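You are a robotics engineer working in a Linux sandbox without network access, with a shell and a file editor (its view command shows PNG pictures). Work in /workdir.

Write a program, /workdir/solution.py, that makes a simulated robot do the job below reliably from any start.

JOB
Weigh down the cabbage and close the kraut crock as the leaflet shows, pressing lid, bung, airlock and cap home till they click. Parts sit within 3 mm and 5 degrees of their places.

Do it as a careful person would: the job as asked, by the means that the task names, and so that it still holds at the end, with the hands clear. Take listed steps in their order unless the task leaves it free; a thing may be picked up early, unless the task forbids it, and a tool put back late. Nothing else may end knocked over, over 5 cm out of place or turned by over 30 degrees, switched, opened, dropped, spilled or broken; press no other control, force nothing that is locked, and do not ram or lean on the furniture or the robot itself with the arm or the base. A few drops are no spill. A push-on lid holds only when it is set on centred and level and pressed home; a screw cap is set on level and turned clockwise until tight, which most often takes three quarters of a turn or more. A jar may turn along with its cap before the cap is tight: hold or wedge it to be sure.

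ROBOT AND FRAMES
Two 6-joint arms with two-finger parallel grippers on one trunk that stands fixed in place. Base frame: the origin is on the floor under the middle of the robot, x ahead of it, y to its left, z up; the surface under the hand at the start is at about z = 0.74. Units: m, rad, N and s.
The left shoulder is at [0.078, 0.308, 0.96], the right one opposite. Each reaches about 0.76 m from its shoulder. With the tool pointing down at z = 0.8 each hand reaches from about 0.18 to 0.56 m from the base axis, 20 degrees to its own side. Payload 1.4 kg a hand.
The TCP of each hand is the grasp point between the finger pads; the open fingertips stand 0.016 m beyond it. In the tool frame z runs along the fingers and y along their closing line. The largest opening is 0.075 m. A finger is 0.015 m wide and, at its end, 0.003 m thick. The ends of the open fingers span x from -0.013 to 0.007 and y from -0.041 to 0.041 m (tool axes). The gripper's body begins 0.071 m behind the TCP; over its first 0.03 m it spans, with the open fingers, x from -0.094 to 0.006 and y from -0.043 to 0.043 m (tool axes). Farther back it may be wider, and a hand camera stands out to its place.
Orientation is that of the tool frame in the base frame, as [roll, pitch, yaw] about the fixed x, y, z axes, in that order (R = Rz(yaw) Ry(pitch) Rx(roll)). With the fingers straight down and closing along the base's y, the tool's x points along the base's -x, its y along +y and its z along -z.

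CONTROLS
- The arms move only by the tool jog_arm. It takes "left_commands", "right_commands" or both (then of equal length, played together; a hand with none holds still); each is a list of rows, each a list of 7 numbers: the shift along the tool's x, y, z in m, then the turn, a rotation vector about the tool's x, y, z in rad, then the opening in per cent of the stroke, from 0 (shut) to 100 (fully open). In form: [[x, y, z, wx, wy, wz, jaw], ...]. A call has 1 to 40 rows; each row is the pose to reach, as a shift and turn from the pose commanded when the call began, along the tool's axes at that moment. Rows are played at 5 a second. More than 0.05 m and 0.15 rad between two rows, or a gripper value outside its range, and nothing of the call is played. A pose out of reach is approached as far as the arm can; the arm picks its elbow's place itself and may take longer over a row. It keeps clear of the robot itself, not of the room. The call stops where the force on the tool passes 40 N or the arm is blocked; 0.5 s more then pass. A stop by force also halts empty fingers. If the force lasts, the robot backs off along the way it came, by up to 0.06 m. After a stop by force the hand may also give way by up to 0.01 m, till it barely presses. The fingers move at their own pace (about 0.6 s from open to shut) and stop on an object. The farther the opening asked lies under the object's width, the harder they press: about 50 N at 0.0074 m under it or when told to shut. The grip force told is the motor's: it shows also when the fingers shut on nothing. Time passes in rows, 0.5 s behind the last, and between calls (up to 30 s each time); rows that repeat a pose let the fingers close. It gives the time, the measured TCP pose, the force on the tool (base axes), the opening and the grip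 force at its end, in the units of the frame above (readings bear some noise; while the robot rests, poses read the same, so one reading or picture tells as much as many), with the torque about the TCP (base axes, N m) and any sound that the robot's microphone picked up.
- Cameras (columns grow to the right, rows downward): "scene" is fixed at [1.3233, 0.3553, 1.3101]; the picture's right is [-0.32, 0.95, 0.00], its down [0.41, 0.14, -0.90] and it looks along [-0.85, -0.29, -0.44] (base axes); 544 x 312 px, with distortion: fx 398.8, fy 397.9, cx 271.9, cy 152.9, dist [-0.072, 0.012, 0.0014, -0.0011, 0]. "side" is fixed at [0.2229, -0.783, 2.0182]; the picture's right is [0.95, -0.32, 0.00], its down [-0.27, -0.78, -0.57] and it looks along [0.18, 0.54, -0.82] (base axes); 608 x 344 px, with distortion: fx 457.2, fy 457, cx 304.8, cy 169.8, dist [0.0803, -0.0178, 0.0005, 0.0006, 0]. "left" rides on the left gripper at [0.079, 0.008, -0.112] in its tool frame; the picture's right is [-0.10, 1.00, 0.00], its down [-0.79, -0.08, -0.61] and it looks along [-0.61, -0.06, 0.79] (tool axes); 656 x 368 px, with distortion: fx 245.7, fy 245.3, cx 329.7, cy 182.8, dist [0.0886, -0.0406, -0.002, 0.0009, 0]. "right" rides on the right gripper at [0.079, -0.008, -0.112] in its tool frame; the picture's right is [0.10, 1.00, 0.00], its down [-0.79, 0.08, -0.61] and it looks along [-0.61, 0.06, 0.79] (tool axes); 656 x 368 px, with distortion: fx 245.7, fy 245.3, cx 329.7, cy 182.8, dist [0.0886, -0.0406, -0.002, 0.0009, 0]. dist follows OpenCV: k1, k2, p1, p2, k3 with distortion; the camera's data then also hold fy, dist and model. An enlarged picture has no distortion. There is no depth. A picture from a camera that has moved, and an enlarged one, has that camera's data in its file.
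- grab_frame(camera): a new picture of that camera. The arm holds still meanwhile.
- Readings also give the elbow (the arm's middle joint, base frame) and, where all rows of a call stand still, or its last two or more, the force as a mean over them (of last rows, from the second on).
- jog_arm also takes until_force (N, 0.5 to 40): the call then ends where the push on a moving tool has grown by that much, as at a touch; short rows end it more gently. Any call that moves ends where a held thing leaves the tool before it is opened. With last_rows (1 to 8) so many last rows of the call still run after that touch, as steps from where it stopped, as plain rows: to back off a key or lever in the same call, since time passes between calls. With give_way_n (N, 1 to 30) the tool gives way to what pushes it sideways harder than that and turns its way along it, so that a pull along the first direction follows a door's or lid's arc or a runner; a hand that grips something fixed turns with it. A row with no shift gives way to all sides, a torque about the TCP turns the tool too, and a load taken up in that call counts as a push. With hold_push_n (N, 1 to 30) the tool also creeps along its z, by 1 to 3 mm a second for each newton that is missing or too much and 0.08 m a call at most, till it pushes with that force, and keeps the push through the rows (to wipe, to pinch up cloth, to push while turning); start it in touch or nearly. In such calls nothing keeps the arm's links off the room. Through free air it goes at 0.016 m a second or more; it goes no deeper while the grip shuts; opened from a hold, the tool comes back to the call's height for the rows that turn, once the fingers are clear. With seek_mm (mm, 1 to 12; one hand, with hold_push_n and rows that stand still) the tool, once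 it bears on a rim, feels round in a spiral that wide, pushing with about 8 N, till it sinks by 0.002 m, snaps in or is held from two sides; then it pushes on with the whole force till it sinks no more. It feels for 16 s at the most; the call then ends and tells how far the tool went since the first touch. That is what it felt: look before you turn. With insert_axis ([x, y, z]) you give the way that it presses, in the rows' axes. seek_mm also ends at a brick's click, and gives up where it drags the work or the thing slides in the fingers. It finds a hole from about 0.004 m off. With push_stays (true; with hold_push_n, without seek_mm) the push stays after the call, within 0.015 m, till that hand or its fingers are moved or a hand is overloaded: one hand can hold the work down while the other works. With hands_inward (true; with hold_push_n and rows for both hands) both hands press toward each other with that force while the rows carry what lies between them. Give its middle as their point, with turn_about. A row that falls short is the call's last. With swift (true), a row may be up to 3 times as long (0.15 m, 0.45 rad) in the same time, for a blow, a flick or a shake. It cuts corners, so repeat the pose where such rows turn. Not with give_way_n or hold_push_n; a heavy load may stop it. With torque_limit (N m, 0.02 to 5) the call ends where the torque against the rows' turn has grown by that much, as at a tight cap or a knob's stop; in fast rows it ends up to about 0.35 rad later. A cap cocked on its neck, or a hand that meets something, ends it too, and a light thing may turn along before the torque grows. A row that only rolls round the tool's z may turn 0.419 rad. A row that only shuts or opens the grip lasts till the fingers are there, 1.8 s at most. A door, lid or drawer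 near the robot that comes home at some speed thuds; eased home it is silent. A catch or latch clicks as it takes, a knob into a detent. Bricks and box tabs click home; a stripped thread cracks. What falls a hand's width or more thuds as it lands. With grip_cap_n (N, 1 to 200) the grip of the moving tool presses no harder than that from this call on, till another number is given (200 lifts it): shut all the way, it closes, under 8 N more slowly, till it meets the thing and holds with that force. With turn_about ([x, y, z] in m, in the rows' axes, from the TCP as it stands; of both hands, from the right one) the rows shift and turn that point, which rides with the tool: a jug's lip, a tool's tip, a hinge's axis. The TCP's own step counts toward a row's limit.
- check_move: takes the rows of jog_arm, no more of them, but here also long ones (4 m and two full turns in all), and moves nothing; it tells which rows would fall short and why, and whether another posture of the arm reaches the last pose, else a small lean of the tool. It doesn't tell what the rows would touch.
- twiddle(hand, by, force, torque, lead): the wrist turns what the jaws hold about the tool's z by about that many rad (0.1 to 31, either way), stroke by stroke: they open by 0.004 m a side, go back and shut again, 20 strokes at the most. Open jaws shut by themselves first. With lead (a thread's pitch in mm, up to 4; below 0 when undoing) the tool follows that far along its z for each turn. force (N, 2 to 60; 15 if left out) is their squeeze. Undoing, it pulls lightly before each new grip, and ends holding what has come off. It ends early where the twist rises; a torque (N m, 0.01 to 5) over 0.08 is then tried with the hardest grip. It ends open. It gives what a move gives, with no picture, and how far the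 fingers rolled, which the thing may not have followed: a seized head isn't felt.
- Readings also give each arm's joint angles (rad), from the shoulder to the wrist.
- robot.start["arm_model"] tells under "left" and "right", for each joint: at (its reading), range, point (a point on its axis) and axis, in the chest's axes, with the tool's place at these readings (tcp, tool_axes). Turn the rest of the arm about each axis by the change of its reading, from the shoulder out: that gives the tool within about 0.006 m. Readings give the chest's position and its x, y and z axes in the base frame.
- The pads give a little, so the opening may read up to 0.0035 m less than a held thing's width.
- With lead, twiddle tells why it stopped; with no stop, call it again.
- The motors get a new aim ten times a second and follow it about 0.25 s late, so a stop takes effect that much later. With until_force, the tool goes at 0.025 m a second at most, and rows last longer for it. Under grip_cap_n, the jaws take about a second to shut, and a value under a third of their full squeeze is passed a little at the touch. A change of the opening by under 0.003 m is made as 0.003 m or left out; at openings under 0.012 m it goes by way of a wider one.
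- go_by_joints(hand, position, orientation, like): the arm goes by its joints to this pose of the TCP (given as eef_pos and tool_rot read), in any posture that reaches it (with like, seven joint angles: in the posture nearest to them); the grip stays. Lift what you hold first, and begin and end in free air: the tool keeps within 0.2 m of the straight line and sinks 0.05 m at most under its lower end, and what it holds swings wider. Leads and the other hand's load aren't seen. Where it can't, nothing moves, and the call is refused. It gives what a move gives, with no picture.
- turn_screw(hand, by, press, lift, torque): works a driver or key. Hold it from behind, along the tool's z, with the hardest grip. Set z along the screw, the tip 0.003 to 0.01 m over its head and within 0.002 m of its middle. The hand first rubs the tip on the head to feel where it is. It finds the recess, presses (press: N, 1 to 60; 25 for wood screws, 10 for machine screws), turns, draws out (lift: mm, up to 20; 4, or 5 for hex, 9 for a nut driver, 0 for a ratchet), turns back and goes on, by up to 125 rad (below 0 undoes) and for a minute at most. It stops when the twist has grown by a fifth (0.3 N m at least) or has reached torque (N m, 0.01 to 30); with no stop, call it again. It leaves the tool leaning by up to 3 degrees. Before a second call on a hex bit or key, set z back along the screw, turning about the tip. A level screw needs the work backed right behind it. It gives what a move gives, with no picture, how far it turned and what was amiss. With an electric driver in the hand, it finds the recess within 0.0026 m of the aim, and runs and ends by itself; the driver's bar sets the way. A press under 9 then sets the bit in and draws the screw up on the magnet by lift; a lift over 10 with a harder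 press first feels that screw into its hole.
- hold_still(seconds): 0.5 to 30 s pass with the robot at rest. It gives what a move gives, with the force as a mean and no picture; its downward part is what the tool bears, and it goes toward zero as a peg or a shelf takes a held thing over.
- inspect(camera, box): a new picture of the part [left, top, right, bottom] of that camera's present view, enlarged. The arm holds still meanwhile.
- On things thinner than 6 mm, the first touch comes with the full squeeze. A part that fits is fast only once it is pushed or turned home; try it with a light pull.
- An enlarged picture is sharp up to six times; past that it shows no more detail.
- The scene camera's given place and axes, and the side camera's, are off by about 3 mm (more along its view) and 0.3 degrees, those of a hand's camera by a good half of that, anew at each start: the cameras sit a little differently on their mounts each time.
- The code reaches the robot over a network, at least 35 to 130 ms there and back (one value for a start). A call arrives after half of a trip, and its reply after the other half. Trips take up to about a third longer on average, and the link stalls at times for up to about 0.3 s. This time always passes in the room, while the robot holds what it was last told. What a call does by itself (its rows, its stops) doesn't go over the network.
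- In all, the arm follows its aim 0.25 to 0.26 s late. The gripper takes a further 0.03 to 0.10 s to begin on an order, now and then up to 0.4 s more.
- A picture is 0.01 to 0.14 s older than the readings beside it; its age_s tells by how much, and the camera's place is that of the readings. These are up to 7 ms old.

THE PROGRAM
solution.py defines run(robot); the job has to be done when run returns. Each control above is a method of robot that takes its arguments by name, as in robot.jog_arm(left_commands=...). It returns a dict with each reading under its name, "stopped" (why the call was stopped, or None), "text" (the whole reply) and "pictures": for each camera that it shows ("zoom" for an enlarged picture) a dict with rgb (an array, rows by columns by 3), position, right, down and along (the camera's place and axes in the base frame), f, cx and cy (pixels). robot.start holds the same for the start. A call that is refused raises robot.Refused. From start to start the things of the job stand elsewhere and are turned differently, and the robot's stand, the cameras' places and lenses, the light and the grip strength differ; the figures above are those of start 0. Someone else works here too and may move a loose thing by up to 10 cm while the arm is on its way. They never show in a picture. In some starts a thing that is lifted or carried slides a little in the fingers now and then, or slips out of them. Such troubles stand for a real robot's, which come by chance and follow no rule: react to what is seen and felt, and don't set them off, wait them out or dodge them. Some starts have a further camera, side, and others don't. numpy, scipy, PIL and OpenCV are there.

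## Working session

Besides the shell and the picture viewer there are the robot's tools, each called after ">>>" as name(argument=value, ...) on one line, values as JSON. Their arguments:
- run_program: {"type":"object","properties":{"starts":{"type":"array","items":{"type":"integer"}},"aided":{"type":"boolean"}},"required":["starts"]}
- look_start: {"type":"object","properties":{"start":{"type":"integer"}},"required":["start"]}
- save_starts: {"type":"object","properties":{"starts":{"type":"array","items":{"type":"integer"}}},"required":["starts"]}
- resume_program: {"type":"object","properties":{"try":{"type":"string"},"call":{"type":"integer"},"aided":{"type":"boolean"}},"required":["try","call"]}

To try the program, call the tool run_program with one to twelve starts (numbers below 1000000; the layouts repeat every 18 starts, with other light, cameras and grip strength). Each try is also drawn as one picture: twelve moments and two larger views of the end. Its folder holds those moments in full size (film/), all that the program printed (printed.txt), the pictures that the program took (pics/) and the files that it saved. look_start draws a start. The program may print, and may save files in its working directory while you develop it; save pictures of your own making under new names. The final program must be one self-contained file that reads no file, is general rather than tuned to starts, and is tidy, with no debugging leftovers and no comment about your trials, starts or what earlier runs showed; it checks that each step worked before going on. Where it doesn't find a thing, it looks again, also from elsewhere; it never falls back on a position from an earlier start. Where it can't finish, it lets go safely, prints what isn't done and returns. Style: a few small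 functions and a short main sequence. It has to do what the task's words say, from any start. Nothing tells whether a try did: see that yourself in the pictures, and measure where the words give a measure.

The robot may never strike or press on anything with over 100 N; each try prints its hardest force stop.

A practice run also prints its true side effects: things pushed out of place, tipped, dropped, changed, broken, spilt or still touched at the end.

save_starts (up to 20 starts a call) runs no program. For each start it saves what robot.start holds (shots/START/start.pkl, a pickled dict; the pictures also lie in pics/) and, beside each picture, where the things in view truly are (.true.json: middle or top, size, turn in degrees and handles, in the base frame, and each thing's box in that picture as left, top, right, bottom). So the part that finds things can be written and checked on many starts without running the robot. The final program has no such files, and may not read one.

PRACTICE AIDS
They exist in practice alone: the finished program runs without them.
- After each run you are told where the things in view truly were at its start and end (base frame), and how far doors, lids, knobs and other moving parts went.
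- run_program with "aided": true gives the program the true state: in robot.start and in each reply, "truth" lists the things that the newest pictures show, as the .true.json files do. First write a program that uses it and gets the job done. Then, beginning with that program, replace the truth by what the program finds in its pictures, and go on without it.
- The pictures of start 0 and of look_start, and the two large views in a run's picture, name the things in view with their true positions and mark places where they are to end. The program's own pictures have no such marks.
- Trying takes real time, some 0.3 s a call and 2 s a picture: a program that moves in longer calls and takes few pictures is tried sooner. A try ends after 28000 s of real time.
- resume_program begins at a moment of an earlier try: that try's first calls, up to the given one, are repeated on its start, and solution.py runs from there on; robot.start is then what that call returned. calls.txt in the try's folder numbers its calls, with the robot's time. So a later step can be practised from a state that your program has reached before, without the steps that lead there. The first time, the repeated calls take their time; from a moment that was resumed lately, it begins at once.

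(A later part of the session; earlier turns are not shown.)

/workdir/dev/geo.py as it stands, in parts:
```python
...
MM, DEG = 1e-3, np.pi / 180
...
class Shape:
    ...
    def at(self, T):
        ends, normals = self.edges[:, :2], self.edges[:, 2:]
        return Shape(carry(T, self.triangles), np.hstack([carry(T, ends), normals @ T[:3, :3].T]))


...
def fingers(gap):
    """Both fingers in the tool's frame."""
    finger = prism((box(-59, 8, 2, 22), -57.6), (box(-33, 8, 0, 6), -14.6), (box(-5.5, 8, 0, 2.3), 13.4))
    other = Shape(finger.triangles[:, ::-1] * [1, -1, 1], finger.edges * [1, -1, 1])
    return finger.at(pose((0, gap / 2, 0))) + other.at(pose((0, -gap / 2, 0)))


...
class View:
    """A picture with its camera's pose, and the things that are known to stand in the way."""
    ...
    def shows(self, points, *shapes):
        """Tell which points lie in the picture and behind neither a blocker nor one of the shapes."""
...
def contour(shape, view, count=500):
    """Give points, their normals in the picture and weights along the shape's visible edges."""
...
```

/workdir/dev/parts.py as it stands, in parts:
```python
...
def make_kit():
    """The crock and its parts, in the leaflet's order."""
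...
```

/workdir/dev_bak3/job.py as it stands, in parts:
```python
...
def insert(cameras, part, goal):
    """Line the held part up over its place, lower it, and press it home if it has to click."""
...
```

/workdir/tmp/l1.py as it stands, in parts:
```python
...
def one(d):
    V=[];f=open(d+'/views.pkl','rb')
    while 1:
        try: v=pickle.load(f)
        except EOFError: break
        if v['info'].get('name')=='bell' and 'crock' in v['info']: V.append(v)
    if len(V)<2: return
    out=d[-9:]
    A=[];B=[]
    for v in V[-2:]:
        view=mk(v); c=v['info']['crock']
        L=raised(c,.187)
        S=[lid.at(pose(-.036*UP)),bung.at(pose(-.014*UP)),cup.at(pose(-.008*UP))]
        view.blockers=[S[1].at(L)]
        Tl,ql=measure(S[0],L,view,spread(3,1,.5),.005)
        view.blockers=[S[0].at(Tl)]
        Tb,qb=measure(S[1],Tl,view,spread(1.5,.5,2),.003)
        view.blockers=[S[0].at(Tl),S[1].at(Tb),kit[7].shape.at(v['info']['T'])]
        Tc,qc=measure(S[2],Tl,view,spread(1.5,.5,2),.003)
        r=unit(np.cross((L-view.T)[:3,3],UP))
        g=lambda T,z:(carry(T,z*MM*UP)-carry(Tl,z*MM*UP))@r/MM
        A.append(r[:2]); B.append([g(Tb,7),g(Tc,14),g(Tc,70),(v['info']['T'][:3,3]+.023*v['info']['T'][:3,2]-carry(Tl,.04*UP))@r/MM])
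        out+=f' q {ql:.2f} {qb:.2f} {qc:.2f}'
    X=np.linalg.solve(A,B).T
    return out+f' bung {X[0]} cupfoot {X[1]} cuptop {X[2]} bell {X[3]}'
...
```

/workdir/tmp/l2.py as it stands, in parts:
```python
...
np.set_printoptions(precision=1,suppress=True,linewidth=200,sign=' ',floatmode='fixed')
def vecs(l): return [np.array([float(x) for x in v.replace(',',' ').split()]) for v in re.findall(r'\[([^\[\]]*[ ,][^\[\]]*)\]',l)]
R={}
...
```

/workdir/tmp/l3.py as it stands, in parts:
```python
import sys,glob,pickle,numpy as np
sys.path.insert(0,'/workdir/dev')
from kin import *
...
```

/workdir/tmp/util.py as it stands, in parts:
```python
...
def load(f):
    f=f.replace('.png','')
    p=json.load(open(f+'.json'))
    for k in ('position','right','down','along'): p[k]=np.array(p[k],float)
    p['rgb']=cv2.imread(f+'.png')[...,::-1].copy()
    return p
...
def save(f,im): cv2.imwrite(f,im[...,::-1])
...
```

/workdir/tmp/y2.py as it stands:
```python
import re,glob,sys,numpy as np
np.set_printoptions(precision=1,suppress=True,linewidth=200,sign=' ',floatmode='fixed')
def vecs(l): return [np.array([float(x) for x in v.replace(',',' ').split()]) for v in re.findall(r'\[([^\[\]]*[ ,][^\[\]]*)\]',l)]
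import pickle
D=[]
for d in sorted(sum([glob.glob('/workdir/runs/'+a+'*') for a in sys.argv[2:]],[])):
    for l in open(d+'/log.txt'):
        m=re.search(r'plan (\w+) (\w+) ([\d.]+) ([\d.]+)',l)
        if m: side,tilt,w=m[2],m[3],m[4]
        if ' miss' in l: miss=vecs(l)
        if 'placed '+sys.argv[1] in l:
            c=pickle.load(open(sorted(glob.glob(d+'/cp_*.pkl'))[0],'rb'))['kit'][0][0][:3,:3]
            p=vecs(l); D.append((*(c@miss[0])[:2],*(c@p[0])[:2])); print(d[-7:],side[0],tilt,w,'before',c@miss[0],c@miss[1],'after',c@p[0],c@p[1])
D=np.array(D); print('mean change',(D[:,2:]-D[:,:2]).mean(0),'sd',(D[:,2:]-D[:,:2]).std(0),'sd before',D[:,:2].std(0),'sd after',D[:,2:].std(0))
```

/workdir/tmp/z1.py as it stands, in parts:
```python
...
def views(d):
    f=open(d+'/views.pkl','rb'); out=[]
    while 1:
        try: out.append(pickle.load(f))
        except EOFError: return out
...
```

>>> run_program(starts=[7,25])

```text
start 7: the program ran to its end; ended at 94 s after 22 calls; force stops 0; side effects: none; picture: runs/035_start7/film.png
truly, at the start (base frame, m): kraut crock middle [0.336, 0.447, 0.82], turned 0.0 degrees; brine plate middle [0.219, 0.665, 0.762], turned -45.0 degrees; stone weight middle [0.049, 0.616, 0.761], turned 45.0 degrees; stone weight middle [0.127, 0.538, 0.761], turned 45.0 degrees; airlock bell middle [0.559, 0.134, 0.767], turned -45.0 degrees; crock lid middle [0.598, 0.279, 0.762], turned -45.0 degrees; bung middle [0.46, 0.233, 0.758], turned -45.0 degrees; airlock cup middle [0.502, 0.177, 0.783], turned -45.0 degrees; dust cap middle [0.629, 0.127, 0.752], turned -45.0 degrees; airlock parts tray middle [0.573, 0.212, 0.751], turned -45.0 degrees; kraut crock leaflet middle [0.584, 0.616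, 0.873], turned -40.0 degrees; crock weights tray middle [0.141, 0.643, 0.747], turned -45.0 degrees
truly, at the end (base frame, m): kraut crock middle [0.336, 0.447, 0.82], turned 0.0 degrees; brine plate middle [0.219, 0.665, 0.762], turned -45.0 degrees; stone weight middle [0.049, 0.616, 0.761], turned 45.0 degrees; stone weight middle [0.127, 0.538, 0.761], turned 45.0 degrees; airlock bell middle [0.559, 0.134, 0.767], turned -45.0 degrees; crock lid middle [0.598, 0.279, 0.762], turned -45.0 degrees; bung middle [0.46, 0.233, 0.758], turned -45.0 degrees; airlock cup middle [0.502, 0.177, 0.783], turned -45.0 degrees; dust cap middle [0.629, 0.127, 0.752], turned -45.0 degrees; crock weights tray middle [0.141, 0.643, 0.747], turned -45.0 degrees
left [ 90. 512. 950.] hands apart 852
left [426. 261. 932.] hands apart 575
left [166. 320. 981.] hands apart 645
left [157. 510. 931.] hands apart 836
left [458. 336. 929.] hands apart 653
left [196. 223. 909.] hands apart 555
left [ 10. 421. 974.] hands apart 795
left [406. 175. 941.] hands apart 487
left [204. 331. 954.] hands apart 649
left [134. 552. 921.] hands apart 882
left [478. 328. 920.] hands apart 652
left [203. 237. 919.] hands apart 564
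[]

start 25: the program ran to its end; ended at 92 s after 22 calls; force stops 0; side effects: none; picture: runs/035_start25/film.png
truly, at the start (base frame, m): kraut crock middle [0.336, 0.447, 0.82], turned 0.0 degrees; brine plate middle [0.219, 0.665, 0.762], turned -45.0 degrees; stone weight middle [0.049, 0.616, 0.761], turned 45.0 degrees; stone weight middle [0.127, 0.538, 0.761], turned 45.0 degrees; airlock bell middle [0.559, 0.134, 0.767], turned -45.0 degrees; crock lid middle [0.598, 0.279, 0.762], turned -45.0 degrees; bung middle [0.46, 0.233, 0.758], turned -45.0 degrees; airlock cup middle [0.502, 0.177, 0.783], turned -45.0 degrees; dust cap middle [0.629, 0.127, 0.752], turned -45.0 degrees; crock weights tray middle [0.141, 0.643, 0.747], turned -45.0 degrees
truly, at the end (base frame, m): kraut crock middle [0.336, 0.447, 0.82], turned 0.0 degrees; brine plate middle [0.219, 0.665, 0.762], turned -45.0 degrees; stone weight middle [0.049, 0.616, 0.761], turned 45.0 degrees; stone weight middle [0.127, 0.538, 0.761], turned 45.0 degrees; airlock bell middle [0.559, 0.134, 0.767], turned -45.0 degrees; crock lid middle [0.598, 0.279, 0.762], turned -45.0 degrees; bung middle [0.46, 0.233, 0.758], turned -45.0 degrees; airlock cup middle [0.502, 0.177, 0.783], turned -45.0 degrees; dust cap middle [0.629, 0.127, 0.752], turned -45.0 degrees; crock weights tray middle [0.141, 0.643, 0.747], turned -45.0 degrees
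left [103. 518. 948.] hands apart 861
left [440. 262. 931.] hands apart 584
left [181. 324. 983.] hands apart 651
left [170. 517. 931.] hands apart 845
left [470. 336. 930.] hands apart 662
left [210. 227. 909.] hands apart 561
left [ 19. 433. 975.] hands apart 807
left [414. 169. 943.] hands apart 488
left [218. 336. 957.] hands apart 656
left [147. 558. 918.] hands apart 892
left [491. 327. 920.] hands apart 659
left [212. 284. 941.] hands apart 610
[]
```

```bash
cd /workdir && python3 build.py dev
```

```text
1172 lines
```

>>> run_program(starts=[4003,70,87,89,1008,3010,73,97])

```text
start 4003: the program ran to its end; ended at 519 s after 332 calls; force stops 0; side effects: none; picture: runs/036_start4003/film.png
truly, at the start (base frame, m): kraut crock middle [0.336, 0.447, 0.82], turned 0.0 degrees; brine plate middle [0.219, 0.665, 0.762], turned -45.0 degrees; stone weight middle [0.049, 0.616, 0.761], turned 45.0 degrees; stone weight middle [0.127, 0.538, 0.761], turned 45.0 degrees; airlock bell middle [0.559, 0.134, 0.767], turned -45.0 degrees; crock lid middle [0.598, 0.279, 0.762], turned -45.0 degrees; bung middle [0.46, 0.233, 0.758], turned -45.0 degrees; airlock cup middle [0.502, 0.177, 0.783], turned -45.0 degrees; dust cap middle [0.629, 0.127, 0.752], turned -45.0 degrees; crock weights tray middle [0.141, 0.643, 0.747], turned -45.0 degrees
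truly, at the end (base frame, m): kraut crock middle [0.336, 0.447, 0.82], turned 0.0 degrees; brine plate middle [0.336, 0.448, 0.863], turned -85.0 degrees; stone weight middle [0.336, 0.477, 0.866], turned 0.0 degrees; stone weight middle [0.336, 0.417, 0.866], turned 180.0 degrees; airlock bell middle [0.337, 0.447, 0.968], turned 1.0 degrees; crock lid middle [0.336, 0.447, 0.909], turned -16.0 degrees; bung middle [0.336, 0.447, 0.927], turned -7.0 degrees; airlock cup middle [0.336, 0.447, 0.958], turned 0.0 degrees; dust cap middle [0.336, 0.447, 0.994], turned -2.0 degrees; crock weights tray middle [0.141, 0.643, 0.747], turned -45.0 degrees
The crock is weighed down and closed.

start 70: the program ran to its end; ended at 668 s after 459 calls; force stops 0; side effects: none; picture: runs/036_start70/film.png
truly, at the start (base frame, m): kraut crock middle [0.56, 0.047, 0.82], turned -103.0 degrees; brine plate middle [0.675, 0.265, 0.762], turned -90.0 degrees; stone weight middle [0.52, 0.351, 0.761], turned 0.0 degrees; stone weight middle [0.52, 0.241, 0.761], turned 0.0 degrees; airlock bell middle [0.535, -0.34, 0.767], turned -87.0 degrees; crock lid middle [0.662, -0.24, 0.762], turned 103.0 degrees; bung middle [0.529, -0.201, 0.758], turned -87.0 degrees; airlock cup middle [0.522, -0.271, 0.783], turned -87.0 degrees; dust cap middle [0.583, -0.393, 0.752], turned -87.0 degrees; crock weights tray middle [0.605, 0.305, 0.747], turned -90.0 degrees
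truly, at the end (base frame, m): kraut crock middle [0.56, 0.047, 0.82], turned -103.0 degrees; brine plate middle [0.56, 0.047, 0.863], turned -123.0 degrees; stone weight middle [0.589, 0.04, 0.866], turned -101.0 degrees; stone weight middle [0.527, 0.054, 0.866], turned 79.0 degrees; airlock bell middle [0.56, 0.047, 0.968], turned -41.0 degrees; crock lid middle [0.56, 0.047, 0.909], turned 150.0 degrees; bung middle [0.56, 0.047, 0.927], turned -69.0 degrees; airlock cup middle [0.56, 0.047, 0.958], turned -65.0 degrees; dust cap middle [0.56, 0.047, 0.994], turned -44.0 degrees; airlock parts tray middle [0.598, -0.293, 0.751], turned -87.0 degrees
Looking again, as the plate is not where it should be.
Looking again, as the right arm stopped in row 4 (right hand): the held thing left the tool; the commanded pose is now the measured one.
The crock is weighed down and closed.

start 87: the program ran to its end; ended at 556 s after 364 calls; force stops 0; side effects: none; picture: runs/036_start87/film.png
truly, at the start (base frame, m): kraut crock middle [0.561, 0.084, 0.82], turned 57.0 degrees; brine plate middle [0.675, 0.315, 0.762], turned -90.0 degrees; stone weight middle [0.52, 0.401, 0.761], turned 0.0 degrees; stone weight middle [0.52, 0.291, 0.761], turned 0.0 degrees; airlock bell middle [0.535, -0.324, 0.767], turned -123.0 degrees; crock lid middle [0.67, -0.225, 0.762], turned -90.0 degrees; bung middle [0.54, -0.16, 0.758], turned -90.0 degrees; airlock cup middle [0.53, -0.23, 0.783], turned -90.0 degrees; dust cap middle [0.585, -0.355, 0.752], turned -90.0 degrees; crock weights tray middle [0.605, 0.355, 0.747], turned -90.0 degrees
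truly, at the end (base frame, m): kraut crock middle [0.561, 0.084, 0.82], turned 57.0 degrees; brine plate middle [0.562, 0.084, 0.863], turned -115.0 degrees; stone weight middle [0.586, 0.067, 0.866], turned -123.0 degrees; stone weight middle [0.535, 0.1, 0.866], turned 56.0 degrees; airlock bell middle [0.562, 0.083, 0.968], turned -83.0 degrees; crock lid middle [0.561, 0.084, 0.909], turned -29.0 degrees; bung middle [0.561, 0.084, 0.927], turned -68.0 degrees; airlock cup middle [0.561, 0.084, 0.958], turned -60.0 degrees; dust cap middle [0.561, 0.084, 0.994], turned -17.0 degrees
The crock is weighed down and closed.

start 89: the program ran to its end; ended at 593 s after 414 calls; force stops 0; side effects: none; picture: runs/036_start89/film.png
truly, at the start (base frame, m): kraut crock middle [0.554, -0.057, 0.82], turned 103.0 degrees; brine plate middle [0.629, 0.173, 0.762], turned -89.0 degrees; stone weight middle [0.474, 0.257, 0.761], turned 1.0 degrees; stone weight middle [0.475, 0.147, 0.761], turned 1.0 degrees; airlock bell middle [0.536, -0.387, 0.767], turned 144.0 degrees; crock lid middle [0.639, -0.311, 0.762], turned -88.0 degrees; bung middle [0.506, -0.251, 0.758], turned -88.0 degrees; airlock cup middle [0.499, -0.321, 0.783], turned -88.0 degrees; dust cap middle [0.559, -0.444, 0.752], turned -88.0 degrees; crock weights tray middle [0.559, 0.212, 0.747], turned -89.0 degrees
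truly, at the end (base frame, m): kraut crock middle [0.554, -0.057, 0.82], turned 103.0 degrees; brine plate middle [0.554, -0.057, 0.863], turned -113.0 degrees; stone weight middle [0.584, -0.05, 0.866], turned -76.0 degrees; stone weight middle [0.525, -0.063, 0.866], turned 103.0 degrees; airlock bell middle [0.555, -0.056, 0.968], turned -178.0 degrees; crock lid middle [0.554, -0.057, 0.909], turned -40.0 degrees; bung middle [0.554, -0.057, 0.927], turned -67.0 degrees; airlock cup middle [0.554, -0.056, 0.958], turned -58.0 degrees; dust cap middle [0.554, -0.056, 0.994], turned -43.0 degrees; folded blue t-shirt middle [0.599, 0.676, 0.789], turned 90.0 degrees; airlock parts tray middle [0.575, -0.343, 0.751], turned -88.0 degrees; folded blue t-shirt middle [0.583, 0.675, 0.769], turned 91.0 degrees
The crock is weighed down and closed.

start 1008: the program ran to its end; ended at 554 s after 393 calls; force stops 0; side effects: none; picture: runs/036_start1008/film.png
truly, at the start (base frame, m): kraut crock middle [0.554, 0.012, 0.82], turned -135.0 degrees; brine plate middle [0.625, 0.265, 0.762], turned -90.0 degrees; stone weight middle [0.47, 0.351, 0.761], turned 0.0 degrees; stone weight middle [0.47, 0.241, 0.761], turned 0.0 degrees; airlock bell middle [0.491, -0.308, 0.767], turned -176.0 degrees; crock lid middle [0.598, -0.253, 0.762], turned -86.0 degrees; bung middle [0.464, -0.197, 0.758], turned -86.0 degrees; airlock cup middle [0.459, -0.267, 0.783], turned -86.0 degrees; dust cap middle [0.521, -0.388, 0.752], turned -86.0 degrees; airlock parts tray middle [0.535, -0.287, 0.751], turned -86.0 degrees; crock weights tray middle [0.555, 0.305, 0.747], turned -90.0 degrees
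truly, at the end (base frame, m): kraut crock middle [0.554, 0.012, 0.82], turned -135.0 degrees; brine plate middle [0.555, 0.012, 0.863], turned -116.0 degrees; stone weight middle [0.575, -0.01, 0.866], turned -136.0 degrees; stone weight middle [0.534, 0.034, 0.866], turned 44.0 degrees; airlock bell middle [0.554, 0.013, 0.968], turned -141.0 degrees; crock lid middle [0.554, 0.012, 0.909], turned -38.0 degrees; bung middle [0.554, 0.012, 0.927], turned -68.0 degrees; airlock cup middle [0.554, 0.012, 0.958], turned -55.0 degrees; dust cap middle [0.554, 0.012, 0.994], turned -43.0 degrees; airlock parts tray middle [0.535, -0.287, 0.751], turned -86.0 degrees; folded blue t-shirt middle [0.549, 0.726, 0.789], turned 90.0 degrees; crock weights tray middle [0.555, 0.305, 0.747], turned -90.0 degrees; folded blue t-shirt middle [0.533, 0.725, 0.769], turned 91.0 degrees
The crock is weighed down and closed.

start 3010: the program ran to its end; ended at 599 s after 382 calls; force stops 0; side effects: none; picture: runs/036_start3010/film.png
truly, at the start (base frame, m): kraut crock middle [0.56, -0.014, 0.82], turned 51.0 degrees; brine plate middle [0.646, 0.232, 0.762], turned -93.0 degrees; stone weight middle [0.496, 0.327, 0.761], turned -3.0 degrees; stone weight middle [0.489, 0.218, 0.761], turned -3.0 degrees; airlock bell middle [0.535, -0.344, 0.767], turned -88.0 degrees; crock lid middle [0.663, -0.265, 0.762], turned -88.0 degrees; bung middle [0.531, -0.205, 0.758], turned -88.0 degrees; airlock cup middle [0.523, -0.275, 0.783], turned -88.0 degrees; dust cap middle [0.582, -0.398, 0.752], turned -88.0 degrees; airlock parts tray middle [0.599, -0.297, 0.751], turned -88.0 degrees; crock weights tray middle [0.578, 0.277, 0.747], turned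 -93.0 degrees
truly, at the end (base frame, m): kraut crock middle [0.56, -0.014, 0.82], turned 51.0 degrees; brine plate middle [0.561, -0.016, 0.863], turned -119.0 degrees; stone weight middle [0.583, -0.034, 0.866], turned -128.0 degrees; stone weight middle [0.536, 0.005, 0.866], turned 51.0 degrees; airlock bell middle [0.56, -0.014, 0.968], turned -51.0 degrees; crock lid middle [0.56, -0.014, 0.909], turned -43.0 degrees; bung middle [0.56, -0.014, 0.927], turned -70.0 degrees; airlock cup middle [0.56, -0.014, 0.958], turned -66.0 degrees; dust cap middle [0.56, -0.014, 0.994], turned -48.0 degrees
Looking again, as the left arm stopped in row 5 (left hand): the held thing left the tool; the commanded pose is now the measured one.
The crock is weighed down and closed.

start 73: the program ran to its end; ended at 603 s after 385 calls; force stops 0; side effects: none; picture: runs/036_start73/film.png
truly, at the start (base frame, m): kraut crock middle [0.521, -0.032, 0.82], turned -1.0 degrees; brine plate middle [0.632, 0.206, 0.762], turned -88.0 degrees; stone weight middle [0.474, 0.287, 0.761], turned 2.0 degrees; stone weight middle [0.477, 0.177, 0.761], turned 2.0 degrees; airlock bell middle [0.544, -0.333, 0.767], turned -122.0 degrees; crock lid middle [0.67, -0.275, 0.762], turned -90.0 degrees; bung middle [0.54, -0.21, 0.758], turned -90.0 degrees; airlock cup middle [0.53, -0.28, 0.783], turned -90.0 degrees; dust cap middle [0.585, -0.405, 0.752], turned -90.0 degrees; crock weights tray middle [0.56, 0.244, 0.747], turned -88.0 degrees
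truly, at the end (base frame, m): kraut crock middle [0.521, -0.032, 0.82], turned -1.0 degrees; brine plate middle [0.521, -0.033, 0.863], turned -122.0 degrees; stone weight middle [0.522, -0.001, 0.866], turned 0.0 degrees; stone weight middle [0.519, -0.063, 0.866], turned 178.0 degrees; airlock bell middle [0.521, -0.031, 0.968], turned -87.0 degrees; crock lid middle [0.521, -0.032, 0.909], turned -43.0 degrees; bung middle [0.521, -0.032, 0.927], turned -73.0 degrees; airlock cup middle [0.521, -0.032, 0.958], turned -62.0 degrees; dust cap middle [0.521, -0.032, 0.994], turned -49.0 degrees; crock weights tray middle [0.56, 0.244, 0.747], turned -88.0 degrees
Looking again, as the plate is not where it should be.
The crock is weighed down and closed.

start 97: the program ran to its end; ended at 486 s after 307 calls; force stops 0; side effects: none; picture: runs/036_start97/film.png
truly, at the start (base frame, m): kraut crock middle [0.336, 0.447, 0.82], turned 0.0 degrees; brine plate middle [0.219, 0.665, 0.762], turned -45.0 degrees; stone weight middle [0.049, 0.616, 0.761], turned 45.0 degrees; stone weight middle [0.127, 0.538, 0.761], turned 45.0 degrees; airlock bell middle [0.559, 0.134, 0.767], turned -45.0 degrees; crock lid middle [0.598, 0.279, 0.762], turned -45.0 degrees; bung middle [0.46, 0.233, 0.758], turned -45.0 degrees; airlock cup middle [0.502, 0.177, 0.783], turned -45.0 degrees; dust cap middle [0.629, 0.127, 0.752], turned -45.0 degrees; crock weights tray middle [0.141, 0.643, 0.747], turned -45.0 degrees
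truly, at the end (base frame, m): kraut crock middle [0.336, 0.447, 0.82], turned 0.0 degrees; brine plate middle [0.336, 0.447, 0.863], turned -85.0 degrees; stone weight middle [0.336, 0.48, 0.866], turned 0.0 degrees; stone weight middle [0.335, 0.417, 0.866], turned 180.0 degrees; airlock bell middle [0.337, 0.448, 0.968], turned 9.0 degrees; crock lid middle [0.336, 0.447, 0.909], turned -6.0 degrees; bung middle [0.336, 0.447, 0.927], turned 2.0 degrees; airlock cup middle [0.336, 0.448, 0.958], turned 8.0 degrees; dust cap middle [0.336, 0.448, 0.994], turned 7.0 degrees; crock weights tray middle [0.141, 0.643, 0.747], turned -45.0 degrees
The crock is weighed down and closed.
```

```bash
cd /workdir && OMP_NUM_THREADS=1 python3 tmp/l1.py 036 | cut -c1-10,44-; for r in 036_start70 036_start97; do echo == $r; sed -n '/plan stone/,/plan lid/p' runs/$r/log.txt | grep -v -E "settle|socket|  part|checkpoint" | cut -c1-120; done
```

```text
start1008  bung [-0.1  0.1] cupfoot [ 0.1 -0.0] cuptop [ 0.1  0.1] bell [-0.2  0.9]
start3010  bung [-0.1  0.1] cupfoot [-0.1  0.1] cuptop [-0.2  0.1] bell [ 0.5  0.0]
start4003  bung [ 0.1  0.1] cupfoot [ 0.1  0.1] cuptop [ 0.3  0.4] bell [ 1.0 -0.1]
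6_start70  bung [-0.1  0.1] cupfoot [-0.0  0.1] cuptop [ 0.0  0.2] bell [-0.3  0.4]
6_start73  bung [ 0.0 -0.1] cupfoot [ 0.1 -0.0] cuptop [ 0.4 -0.3] bell [-0.2  0.3]
6_start87  bung [ 0.1 -0.2] cupfoot [ 0.0 -0.0] cuptop [ 0.1 -0.1] bell [ 0.7 -0.5]
6_start89  bung [ 0.2 -0.1] cupfoot [ 0.3 -0.1] cuptop [ 0.5 -0.2] bell [ 1.4 -0.1]
6_start97  bung [ 0.1 -0.0] cupfoot [ 0.1  0.0] cuptop [ 0.7  0.1] bell [ 0.8  0.6]
== 036_start70
[93] plan stone left 45.0 0.040 7.4 [557.8  41.8 849.7]
[95] sight stone [-3.9  5.2  1.1] [ 0.6  0.6 -0.5] 0.578 0.077
[97] sight stone [ 0.7 -2.5 -0. ] [ 0.9  0.4 -0.1] 0.585 0.055
[101] grip stone 39.6 [ 0.1 -0.1 -0.9]
[103] sight stone [ 0.1 -2.1  1.2] [-0.2  0.3 -0.1] 0.619 0.057
[105]  miss [ 2.2 -5.3 -7.1] [ 4.4  0.3 -0.1]
[109]  miss [-0.1 -0.2 -0.4] [0.6 0.1 0.3]
[110]  lower 29.6 [ 0.2 -0.8  1.9]
[111]  lower 25.6 [-0.1  0.1  0.3]
[112]  lower 21.6 [-0.1 -0.5  0.1]
[113]  lower 17.6 [ 0.5 -0.3  2.3]
[114]  lower 13.6 [ 0.1 -0.5  1.1]
[115]  lower 9.6 [ 0.1 -0.1 -0.6]
[116]  lower 5.6 [-0.4  0.3 -0.7]
[117]  lower 1.6 [0.8 0.1 1.5]
[118]  miss [0.4 0.9 4.2] [-0.1  0.1  0.5]
[121]  miss [-0.7 -0.  -1.2] [ 0.4 -0.4 -0.7]
[122]  lower 16.8 [ 0.5 -0.1  2.8]
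[123]  lower 12.8 [0.8 0.1 3.6]
[124]  lower 8.8 [ 1.  -0.7  1.9]
[125]  lower 4.8 [ 1.  -0.4  2.6]
[126]  miss [-1.7  4.2  7.7] [ 0.7 -0.5 -0.4]
[129]  miss [-1.7  0.4 -1. ] [ 0.8 -0.2 -1.3]
[132]  miss [1.5 0.8 0.5] [-1.3  0.7  2.3]
[137]  miss [2.9 0.1 1. ] [0.2 0.5 0.8]
[140]  miss [ 0.1  0.2 -0.6] [-0.1 -0.1 -0.1]
[144] placed stone [ 0.3 -1.1 -1. ] [ 0.   0.5 -0.4]
[144] plan stone left 30.0 0.040 7.2 [556.7  41.9 850.4]
[146] sight stone [-0.1  0.   0.7] [0.1 0.1 0.6] 0.723 0.051
[148] sight stone [ 0.2 -1.2  0.6] [0.1 0.  0. ] 0.730 0.045
[151] grip stone 39.4 [-0.3  0.1 -0.4]
[153] sight stone [-0.4 -0.7  0.2] [ 0.7 -0.2  0.5] 0.650 0.119
[155]  miss [-0.5  2.1  1.5] [ 1.3  0.3 -0.8]
[157]  miss [ 2.2 -0.2 -1.7] [ 0.1 -0.   0.3]
[159]  miss [ 0.3 -0.5  0.4] [-0.1 -0.1  0.2]
[160]  lower 30.4 [-0.3  0.6  0.1]
[161]  lower 26.4 [-0.  -0.   0.7]
[162]  lower 22.4 [-0.8 -0.1 -1.2]
[163]  lower 18.4 [ 1.8 -0.2  2.4]
[164]  lower 14.4 [ 0.5 -0.6  2. ]
[165]  lower 10.4 [ 1.4 -0.5  2.7]
[166]  lower 6.4 [0.9 0.3 1.6]
[167]  lower 2.4 [1.3 0.4 2.8]
[168]  miss [-1.5 -0.3  6.7] [-0.5 -0.2 -0.2]
[170]  miss [-0.8 -0.1  0.2] [-0.4  0.1 -0.1]
[171]  lower 18.2 [-0.3 -0.6  0.3]
[172]  lower 14.2 [-0.2  0.7 -0.8]
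[173]  lower 10.2 [-0.4  0.2  1.1]
[174]  lower 6.2 [ 0.5 -0.1 -1.7]
[175]  lower 2.2 [-0.2 -0.1 -0.7]
[176]  miss [ 0.1  3.  -0.9] [-1.6 -0.1 -0. ]
[180]  miss [-1.   3.1 -3.6] [ 2.4  0.1 -0.1]
[185]  miss [ 1.2 -1.1  0.8] [-0.3 -0.  -0. ]
[188]  miss [ 1.3 -0.9 -0.4] [-0.2  0.1 -0. ]
[190]  miss [-0.2 -0.2 -0.5] [-0.2  0.  -0. ]
[194] placed stone [ 0.5 -3.2  0.1] [ 0.2 -0.5  1. ]
[195] placed stone [ 0.4  2.6 -0.2] [-0.3  0.5  0.6]
[195] plan stone left 50.0 0.040 6.8 [558.8  44.2 849.9]
[197] sight stone [-1.2 -1.2 -0. ] [-0.3 -0.4 -0.2] 0.552 0.067
[199] sight stone [ 0.8  2.9 -0.2] [-0.1 -0.3 -0.6] 0.699 0.131
[202] grip stone 39.4 [ 0.  -0.6  0.2]
[204] sight stone [ 2.3 -1.5 -0.5] [-0.1  0.9  0. ] 0.645 0.156
[206]  miss [-0.5 -1.3  5. ] [-0.1  0.1 -0.1]
[208]  miss [ 0.  -1.  -1.5] [-0.1  0.2  0.2]
[209]  lower 28.5 [ 0.4  0.5 -1.5]
[210]  lower 24.5 [ 0.6 -1.   1.6]
[211]  lower 20.5 [ 0.7 -1.1  2.2]
[212]  lower 16.5 [ 0.8 -0.2  1.5]
[213]  lower 12.5 [-0.4 -0.1 -1.2]
[214]  lower 8.5 [0.1 0.2 0.7]
[215]  lower 4.5 [ 0.6 -0.5 -0.1]
[216]  miss [1.  0.9 4.7] [ 0.5 -0.1 -0.4]
[218]  miss [0.5 0.6 0.9] [-0.  -0.2 -0.2]
[219]  lower 18.9 [-0.3 -0.1 -0.1]
[220]  lower 14.9 [-0.1  0.1 -0.1]
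[221]  lower 10.9 [ 0.4  0.5 -0.7]
[222]  lower 6.9 [0.4 0.2 0.9]
[223]  lower 2.9 [-1.   0.6 -0.1]
[224]  miss [-0.8  1.   2.3] [-0.3 -0.   0.2]
[229]  miss [-0.6  3.2  1.4] [ 0.3 -0.1  0.1]
[236]  miss [-0.8 -2.5  0.2] [-0.2  0.1  0.1]
[239]  miss [ 1.1 -1.2 -0.1] [ 0.  -0.2 -0.1]
[241]  miss [ 1.4  0.5 -0.5] [-0.1 -0.1 -0.1]
[246]  miss [ 0.1 -0.6  0. ] [ 0.1  0.1 -0.1]
[250] placed stone [ 1.4 -0.8 -0.8] [-0.2  0.2  1.3]
[251] placed stone [ 0.2  1.6 -1.8] [-0.2  0.   1.1]
[251] plan lid right 45.0 0.042 6.0 [558.2  44.2 891.5]
== 036_start97
[77] plan stone left 5.0 0.012 2.3 [341.2 438.5 849.1]
[79] sight stone [ 0.6 -1.7  2.7] [0.1 0.1 0. ] 0.851 0.074
[81] sight stone [ 0.1 -0.1  1. ] [ 0.   0.1 -0.3] 0.823 0.068
[84] grip stone 11.6 [-0.3  0.2  0. ]
[86] sight stone [-0.2  0.1  0.1] [ 0.5  0.2 -0.3] 0.814 0.066
[88]  miss [-0.2 -1.5  3.9] [-0.2 -0.3  0. ]
[90]  miss [ 0.5 -0.2  0.6] [-0.1 -0.1  0. ]
[91]  lower 30.6 [ 0.6  0.2 -0.4]
[92]  lower 26.6 [-0.6  0.7  0.4]
[93]  lower 22.6 [0.3 0.1 0.2]
[94]  lower 18.6 [-0.1 -0.3 -0.4]
[95]  lower 14.6 [-0.9  0.2  0.3]
[96]  lower 10.6 [0.6 0.5 0.2]
[97]  lower 6.6 [ 0.2 -0.3  0.2]
[98]  lower 2.6 [-0.5 -0.3  0. ]
[99]  miss [-0.6 -0.6  2. ] [-0.3  0.2 -0.1]
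[101]  miss [-0.2 -0.2 -0.6] [-0.   0.1  0.2]
[102]  lower 17.4 [0.  1.1 0.6]
[103]  lower 13.4 [-0.1 -0.5 -0.4]
[104]  lower 9.4 [0.1 0.2 1. ]
[105]  lower 5.4 [ 0.3 -0.2 -0.1]
[106]  lower 1.4 [-0.5 -0.1 -0.4]
[107]  miss [-0.5  1.3  1.7] [-0.5  0.1 -0.2]
[109]  miss [ 0.   0.9 -0.5] [-0.1 -0.1  0.1]
[113] placed stone [ 0.4  1.1 -1. ] [-1.4  0.2  0.4]
[113] plan stone left 5.0 0.040 7.2 [342.1 436.3 849.1]
[115] sight stone [-1.3  0.7 -0.1] [0.2 0.1 0.1] 0.747 0.073
[117] sight stone [-1.3  0.3  0.3] [0.2 0.1 0.2] 0.713 0.032
[120] grip stone 39.6 [ 0.  -0.3 -0.5]
[122] sight stone [-0.7  0.6 -0.6] [-0.4 -0.7 -0.1] 0.704 0.056
[125]  miss [1.5 2.4 2.6] [ 0.7 -0.8 -0.2]
[127]  miss [-0.7  1.5 -0.5] [ 0.5 -0.1 -0.1]
[129]  miss [-0.4 -0.2 -0.4] [0.1 0.2 0.1]
[130]  lower 29.6 [-0.6  0.7 -0.2]
[131]  lower 25.6 [ 0.6 -0.3  1.4]
[132]  lower 21.6 [-0.   0.  -1.1]
[133]  lower 17.6 [0.4 0.3 0.5]
[134]  lower 13.6 [-0.8 -0.4 -0.2]
[135]  lower 9.6 [-0.4 -0.3  0. ]
[136]  lower 5.6 [0.4 0.3 0.7]
[137]  lower 1.6 [-0.9  0.3 -1.5]
[138]  miss [0.7 0.1 0. ] [ 0.9  0.  -0.2]
[139]  lower 18.0 [0.3 0.3 0.9]
[140]  lower 14.0 [-0.1  0.  -0.2]
[141]  lower 10.0 [-0.1  0.2  0.5]
[142]  lower 6.0 [ 0.2  0.5 -0.1]
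[143]  lower 2.0 [ 0.2 -0.3 -0.3]
[144]  miss [0.3 1.1 1.9] [-0.3 -0.5 -0.4]
[146]  miss [-0.7  0.9  0.3] [-0.2 -0.   0.1]
[148]  miss [ 0.7  0.  -1. ] [-0.1  0.4  0.3]
[152] placed stone [ 0.9 -1.1 -0.2] [-1.3 -0.6  0.4]
[153] placed stone [ 0.2  1.  -0.4] [-1.8  0.5  0.9]
[153] plan lid left 40.0 0.042 4.9 [340.8 438.2 890.9]
```

```bash
cd /workdir && ls start0 start0/pics pics | head -40; python3 - <<'E'
import json
d=json.load(open('/workdir/shots/0/pics/000_scene.true.json')); print({k:(v if k!='things' else len(v)) for k,v in d.items()})
E
```

```text
pics:

start0:
pics

start0/pics:
000_left.json
000_left.png
000_right.json
000_right.png
000_scene.json
000_scene.png
000_side.json
000_side.png
{'time_s': 0.0, 'things': 10}
```

View /workdir/runs/036_start70/film.png

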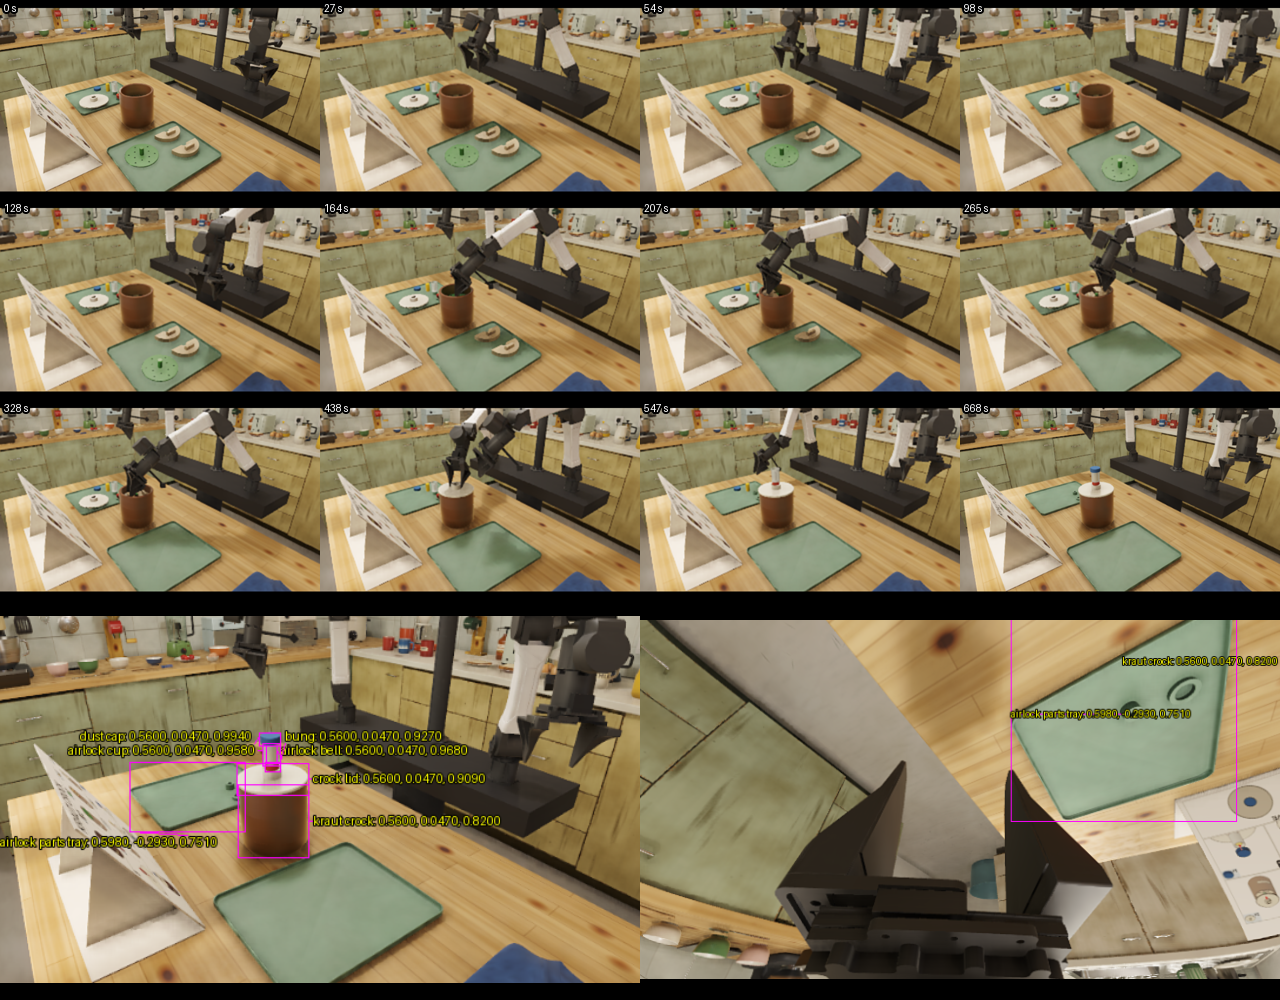

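```bash
cd /workdir && awk -F'[][]' '($2>=168 && $2<=195) || ($2>=223 && $2<=251)' runs/036_start70/log.txt | grep -v lower | cut -c1-110; python3 tmp/y2.py stone 031 036 | tail -1; grep -h "placed stone" runs/031*/log.txt runs/036*/log.txt | sed 's/.*stone \[//; s/\].*//' | python3 -c "
import sys,numpy as np
a=np.loadtxt(sys.stdin); print(len(a),a.mean(0),a.std(0),np.sort(a[:,1])[[0,1,2,-3,-2,-1]])"
```

```text
[168]  socket left [ 1.   1.9 -0.5] [-0.1 -0.1  0. ] 0.830
[168]  part [-0.4 -0.   1. ] [-0.  -0.6  0. ] 0.709
[168]  miss [-1.5 -0.3  6.7] [-0.5 -0.2 -0.2]
[169]  settle 0 [-0.5 -0.3 -0.5]
[170]  socket left [-0.3 -0.2 -0.4] [-0.  -0.1  0. ] 0.800
[170]  part [-0.1 -0.5  0.1] [-0.  -0.1  0.1] 0.785
[170]  miss [-0.8 -0.1  0.2] [-0.4  0.1 -0.1]
[176]  socket left [-0.2 -0.3  0.1] [-0. -0. -0.] 0.783
[176]  part [-1.1  0.3 -2.3] [-0.3 -1.9 -0.1] 0.782
[176]  miss [ 0.1  3.  -0.9] [-1.6 -0.1 -0. ]
[179]  settle 2 [-0.7  0.1  0.2]
[180]  socket left [0.5 0.7 0.3] [-0.1 -0.1 -0. ] 0.784
[180]  part [-1.9  0.5 -3.4] [ 0.6  2.2 -0. ] 0.729
[180]  miss [-1.   3.1 -3.6] [ 2.4  0.1 -0.1]
[184]  settle 3 [ 0.4 -0.1  0.8]
[185]  socket left [-0.8 -1.   0.2] [-0.  -0.1  0. ] 0.782
[185]  part [-2.8 -1.5 -5.7] [ 0.  0. -0.] 0.000
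[185]  miss [ 1.2 -1.1  0.8] [-0.3 -0.  -0. ]
[187]  settle 1 [ 0.5 -0.3 -0.5]
[188]  socket left [-0.5 -1.4  0. ] [-0.  -0.1  0. ] 0.786
[188]  part [-2.2 -0.8 -4.9] [-0. -0. -0.] 0.000
[188]  miss [ 1.3 -0.9 -0.4] [-0.2  0.1 -0. ]
[189]  settle 0 [ 0.  -0.1 -0.6]
[190]  socket left [-0.  -0.   0.1] [-0.1 -0.1 -0. ] 0.791
[190]  part [-1.7  0.8 -4.8] [-0. -0.  0.] 0.000
[190]  miss [-0.2 -0.2 -0.5] [-0.2  0.  -0. ]
[194]  socket left [ 1.6  2.1 -0.8] [-0.2 -0.1  0.1] 0.739
[194]  part [ 3.1 -0.  -1.4] [0.5 0.1 1.1] 0.844
[194] placed stone [ 0.5 -3.2  0.1] [ 0.2 -0.5  1. ]
[195]  socket left [ 0. -0. -0.] [-0.2 -0.1  0. ] 0.771
[195]  part [ 2.5 -0.9 -0.2] [0.5 0.2 0.6] 0.560
[195] placed stone [ 0.4  2.6 -0.2] [-0.3  0.5  0.6]
[195] checkpoint fitted stone
[195] plan stone left 50.0 0.040 6.8 [558.8  44.2 849.9]
[224]  socket left [-0.3 -0.4  0.6] [-0.  -0.2  0. ] 0.840
[224]  part [0. 0. 0.] [-0. -0. -0.] 0.000
[224]  miss [-0.8  1.   2.3] [-0.3 -0.   0.2]
[228]  settle 3 [ 0.1 -0.2  0.7]
[229]  socket left [-3.  -0.2 -0.8] [ 0.3  0.8 -0. ] 0.832
[229]  part [0. 0. 0.] [-0.  0. -0.] 0.000
[229]  miss [-0.6  3.2  1.4] [ 0.3 -0.1  0.1]
[235]  settle 4 [-0.4  0.3  0.6]
[236]  socket left [ 1.8 -1.   0.5] [-0.1 -0.1 -0. ] 0.798
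[236]  part [0. 0. 0.] [ 0.  0. -0.] 0.000
[236]  miss [-0.8 -2.5  0.2] [-0.2  0.1  0.1]
[238]  settle 1 [-0.6 -0.6 -0.1]
[239]  socket left [0.8 0.  0. ] [ 0.  -0.1  0. ] 0.763
[239]  part [0. 0. 0.] [0. 0. 0.] 0.000
[239]  miss [ 1.1 -1.2 -0.1] [ 0.  -0.2 -0.1]
[240]  settle 0 [ 0.4 -0.5 -0.4]
[241]  socket left [0.2 1.  0.1] [ 0.  -0.2  0. ] 0.774
[241]  part [0. 0. 0.] [ 0. -0. -0.] 0.000
[241]  miss [ 1.4  0.5 -0.5] [-0.1 -0.1 -0.1]
[245]  settle 3 [0.1 0.5 0.3]
[246]  socket left [0.8 0.6 0.2] [-0.  -0.2  0. ] 0.813
[246]  part [0. 0. 0.] [0. 0. 0.] 0.000
[246]  miss [ 0.1 -0.6  0. ] [ 0.1  0.1 -0.1]
[250]  socket left [ 1.  -0.2 -1.5] [-0.2 -0.1  0. ] 0.763
[250]  part [-0.5 -1.2 -2.8] [0.2 0.1 1.4] 0.581
[250] placed stone [ 1.4 -0.8 -0.8] [-0.2  0.2  1.3]
[251]  socket left [ 0.1 -0.  -0.1] [-0.2 -0.1  0. ] 0.717
[251]  part [-4.8  0.8 -1.9] [-0.6 -0.4  0.1] 0.852
[251] placed stone [ 0.2  1.6 -1.8] [-0.2  0.   1.1]
[251] checkpoint fitted stone
[251] plan lid right 45.0 0.042 6.0 [558.2  44.2 891.5]
mean change [-0.2 -0.1] sd [ 0.9  0.6] sd before [ 0.4  0.4] sd after [ 0.9  0.7]
62 [-0.0016129  -0.04354839 -0.50483871] [0.77490727 0.84062591 0.56466588] [-3.2 -1.2 -1.1  1.6  1.6  2.6]
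```

```bash
cd /workdir && cat > tmp/l4.py <<'E'
import sys,glob,pickle,re,numpy as np,builtins
sys.path.insert(0,'/workdir/dev')
from parts import *
np.set_printoptions(precision=1,suppress=True,linewidth=200,sign=' ',floatmode='fixed')
def vecs(l): return [np.array([float(x) for x in v.replace(',',' ').split()]) for v in re.findall(r'\[([^\[\]]*[ ,][^\[\]]*)\]',l)]
kit=make_kit(); K={p.name:p for p in kit}
R=[]
for d in sorted(sum([glob.glob('/workdir/runs/'+a+'*') for a in sys.argv[1:]],[])):
    L={int(l[1:l.index(']')]):l for l in open(d+'/log.txt') if ']  part' in l}
    f=open(d+'/views.pkl','rb')
    while 1:
        try: v=pickle.load(f)
        except EOFError: break
        i=v['info']
        if i.get('name') in('stone','plate') and 'crock' in i and v['call'] in L and i['gap']<0.043 and norm((i['hand']-i['T'])[:3,3])<.09:
            view=View.__new__(View); view.T,view.f,view.centre,view.size=v['T'],v['f'],v['centre'],np.array([656,368])
            view.blockers=[fingers(i['gap']).at(i['hand']),kit[0].shape.at(i['crock'])]
            S=K[i['name']].shape.at(i['T']); share=view.shows(S.edges[:,0]).mean()
            l=L[v['call']]; q=float(l.split()[-1]); a,b=vecs(l)
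            R.append((share,(i['T']-i['crock'])[2,3]/MM,q,norm(a),norm(b),len(contour(S,view)[0]),i['name']=='stone'))
R=np.array(R); np.save('/workdir/tmp/l4.npy',R)
for nm in (1,0):
  for lo,hi in ((0,.02),(.02,.05),(.05,.1),(.1,.15),(.15,.2),(.2,.3),(.3,.45),(.45,1)):
    r=R[(R[:,0]>=lo)&(R[:,0]<hi)&(R[:,1]<120)&(R[:,6]==nm)]; g=r[r[:,2]>=.3]
    if len(g): print(nm,lo,hi,len(r),len(g),'shift med/max',np.median(g[:,3]).round(1),np.sort(g[:,3])[-3:],'turn',np.median(g[:,4]).round(1),np.sort(g[:,4])[-3:],'pts',np.median(g[:,5]))
    else: print(nm,lo,hi,len(r))
E
python3 tmp/l4.py 028 031 033 036
```

```text
1 0 0.02 41 7 shift med/max 0.3 [ 0.4  2.5  2.6] turn 0.3 [ 0.3  1.8  1.9] pts 32.0
1 0.02 0.05 16 15 shift med/max 0.4 [ 0.5  0.5  3.9] turn 0.2 [ 0.5  1.1  2.3] pts 42.0
1 0.05 0.1 23 23 shift med/max 0.4 [ 0.7  0.8  0.8] turn 0.2 [ 0.5  0.5  0.6] pts 63.0
1 0.1 0.15 21 21 shift med/max 1.0 [ 1.5  1.8  2.7] turn 0.2 [ 0.6  0.7  1.9] pts 144.0
1 0.15 0.2 15 15 shift med/max 0.7 [ 0.9  1.0  1.0] turn 0.3 [ 0.6  0.6  0.8] pts 90.0
1 0.2 0.3 26 26 shift med/max 0.7 [ 1.0  1.0  1.0] turn 0.3 [ 0.8  0.8  1.0] pts 132.5
1 0.3 0.45 16 16 shift med/max 0.4 [ 0.8  0.9  1.2] turn 0.2 [ 0.8  1.1  1.4] pts 170.0
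1 0.45 1 59 59 shift med/max 0.6 [ 1.5  1.6  1.6] turn 0.5 [ 2.3  2.4  2.7] pts 428.0
0 0 0.02 81
0 0.02 0.05 0
0 0.05 0.1 0
0 0.1 0.15 0
0 0.15 0.2 0
0 0.2 0.3 0
0 0.3 0.45 1 1 shift med/max 2.3 [ 2.3] turn 0.2 [ 0.2] pts 55.0
0 0.45 1 6 6 shift med/max 1.1 [ 1.1  1.8  2.1] turn 0.3 [ 0.3  0.3  0.4] pts 206.5
```

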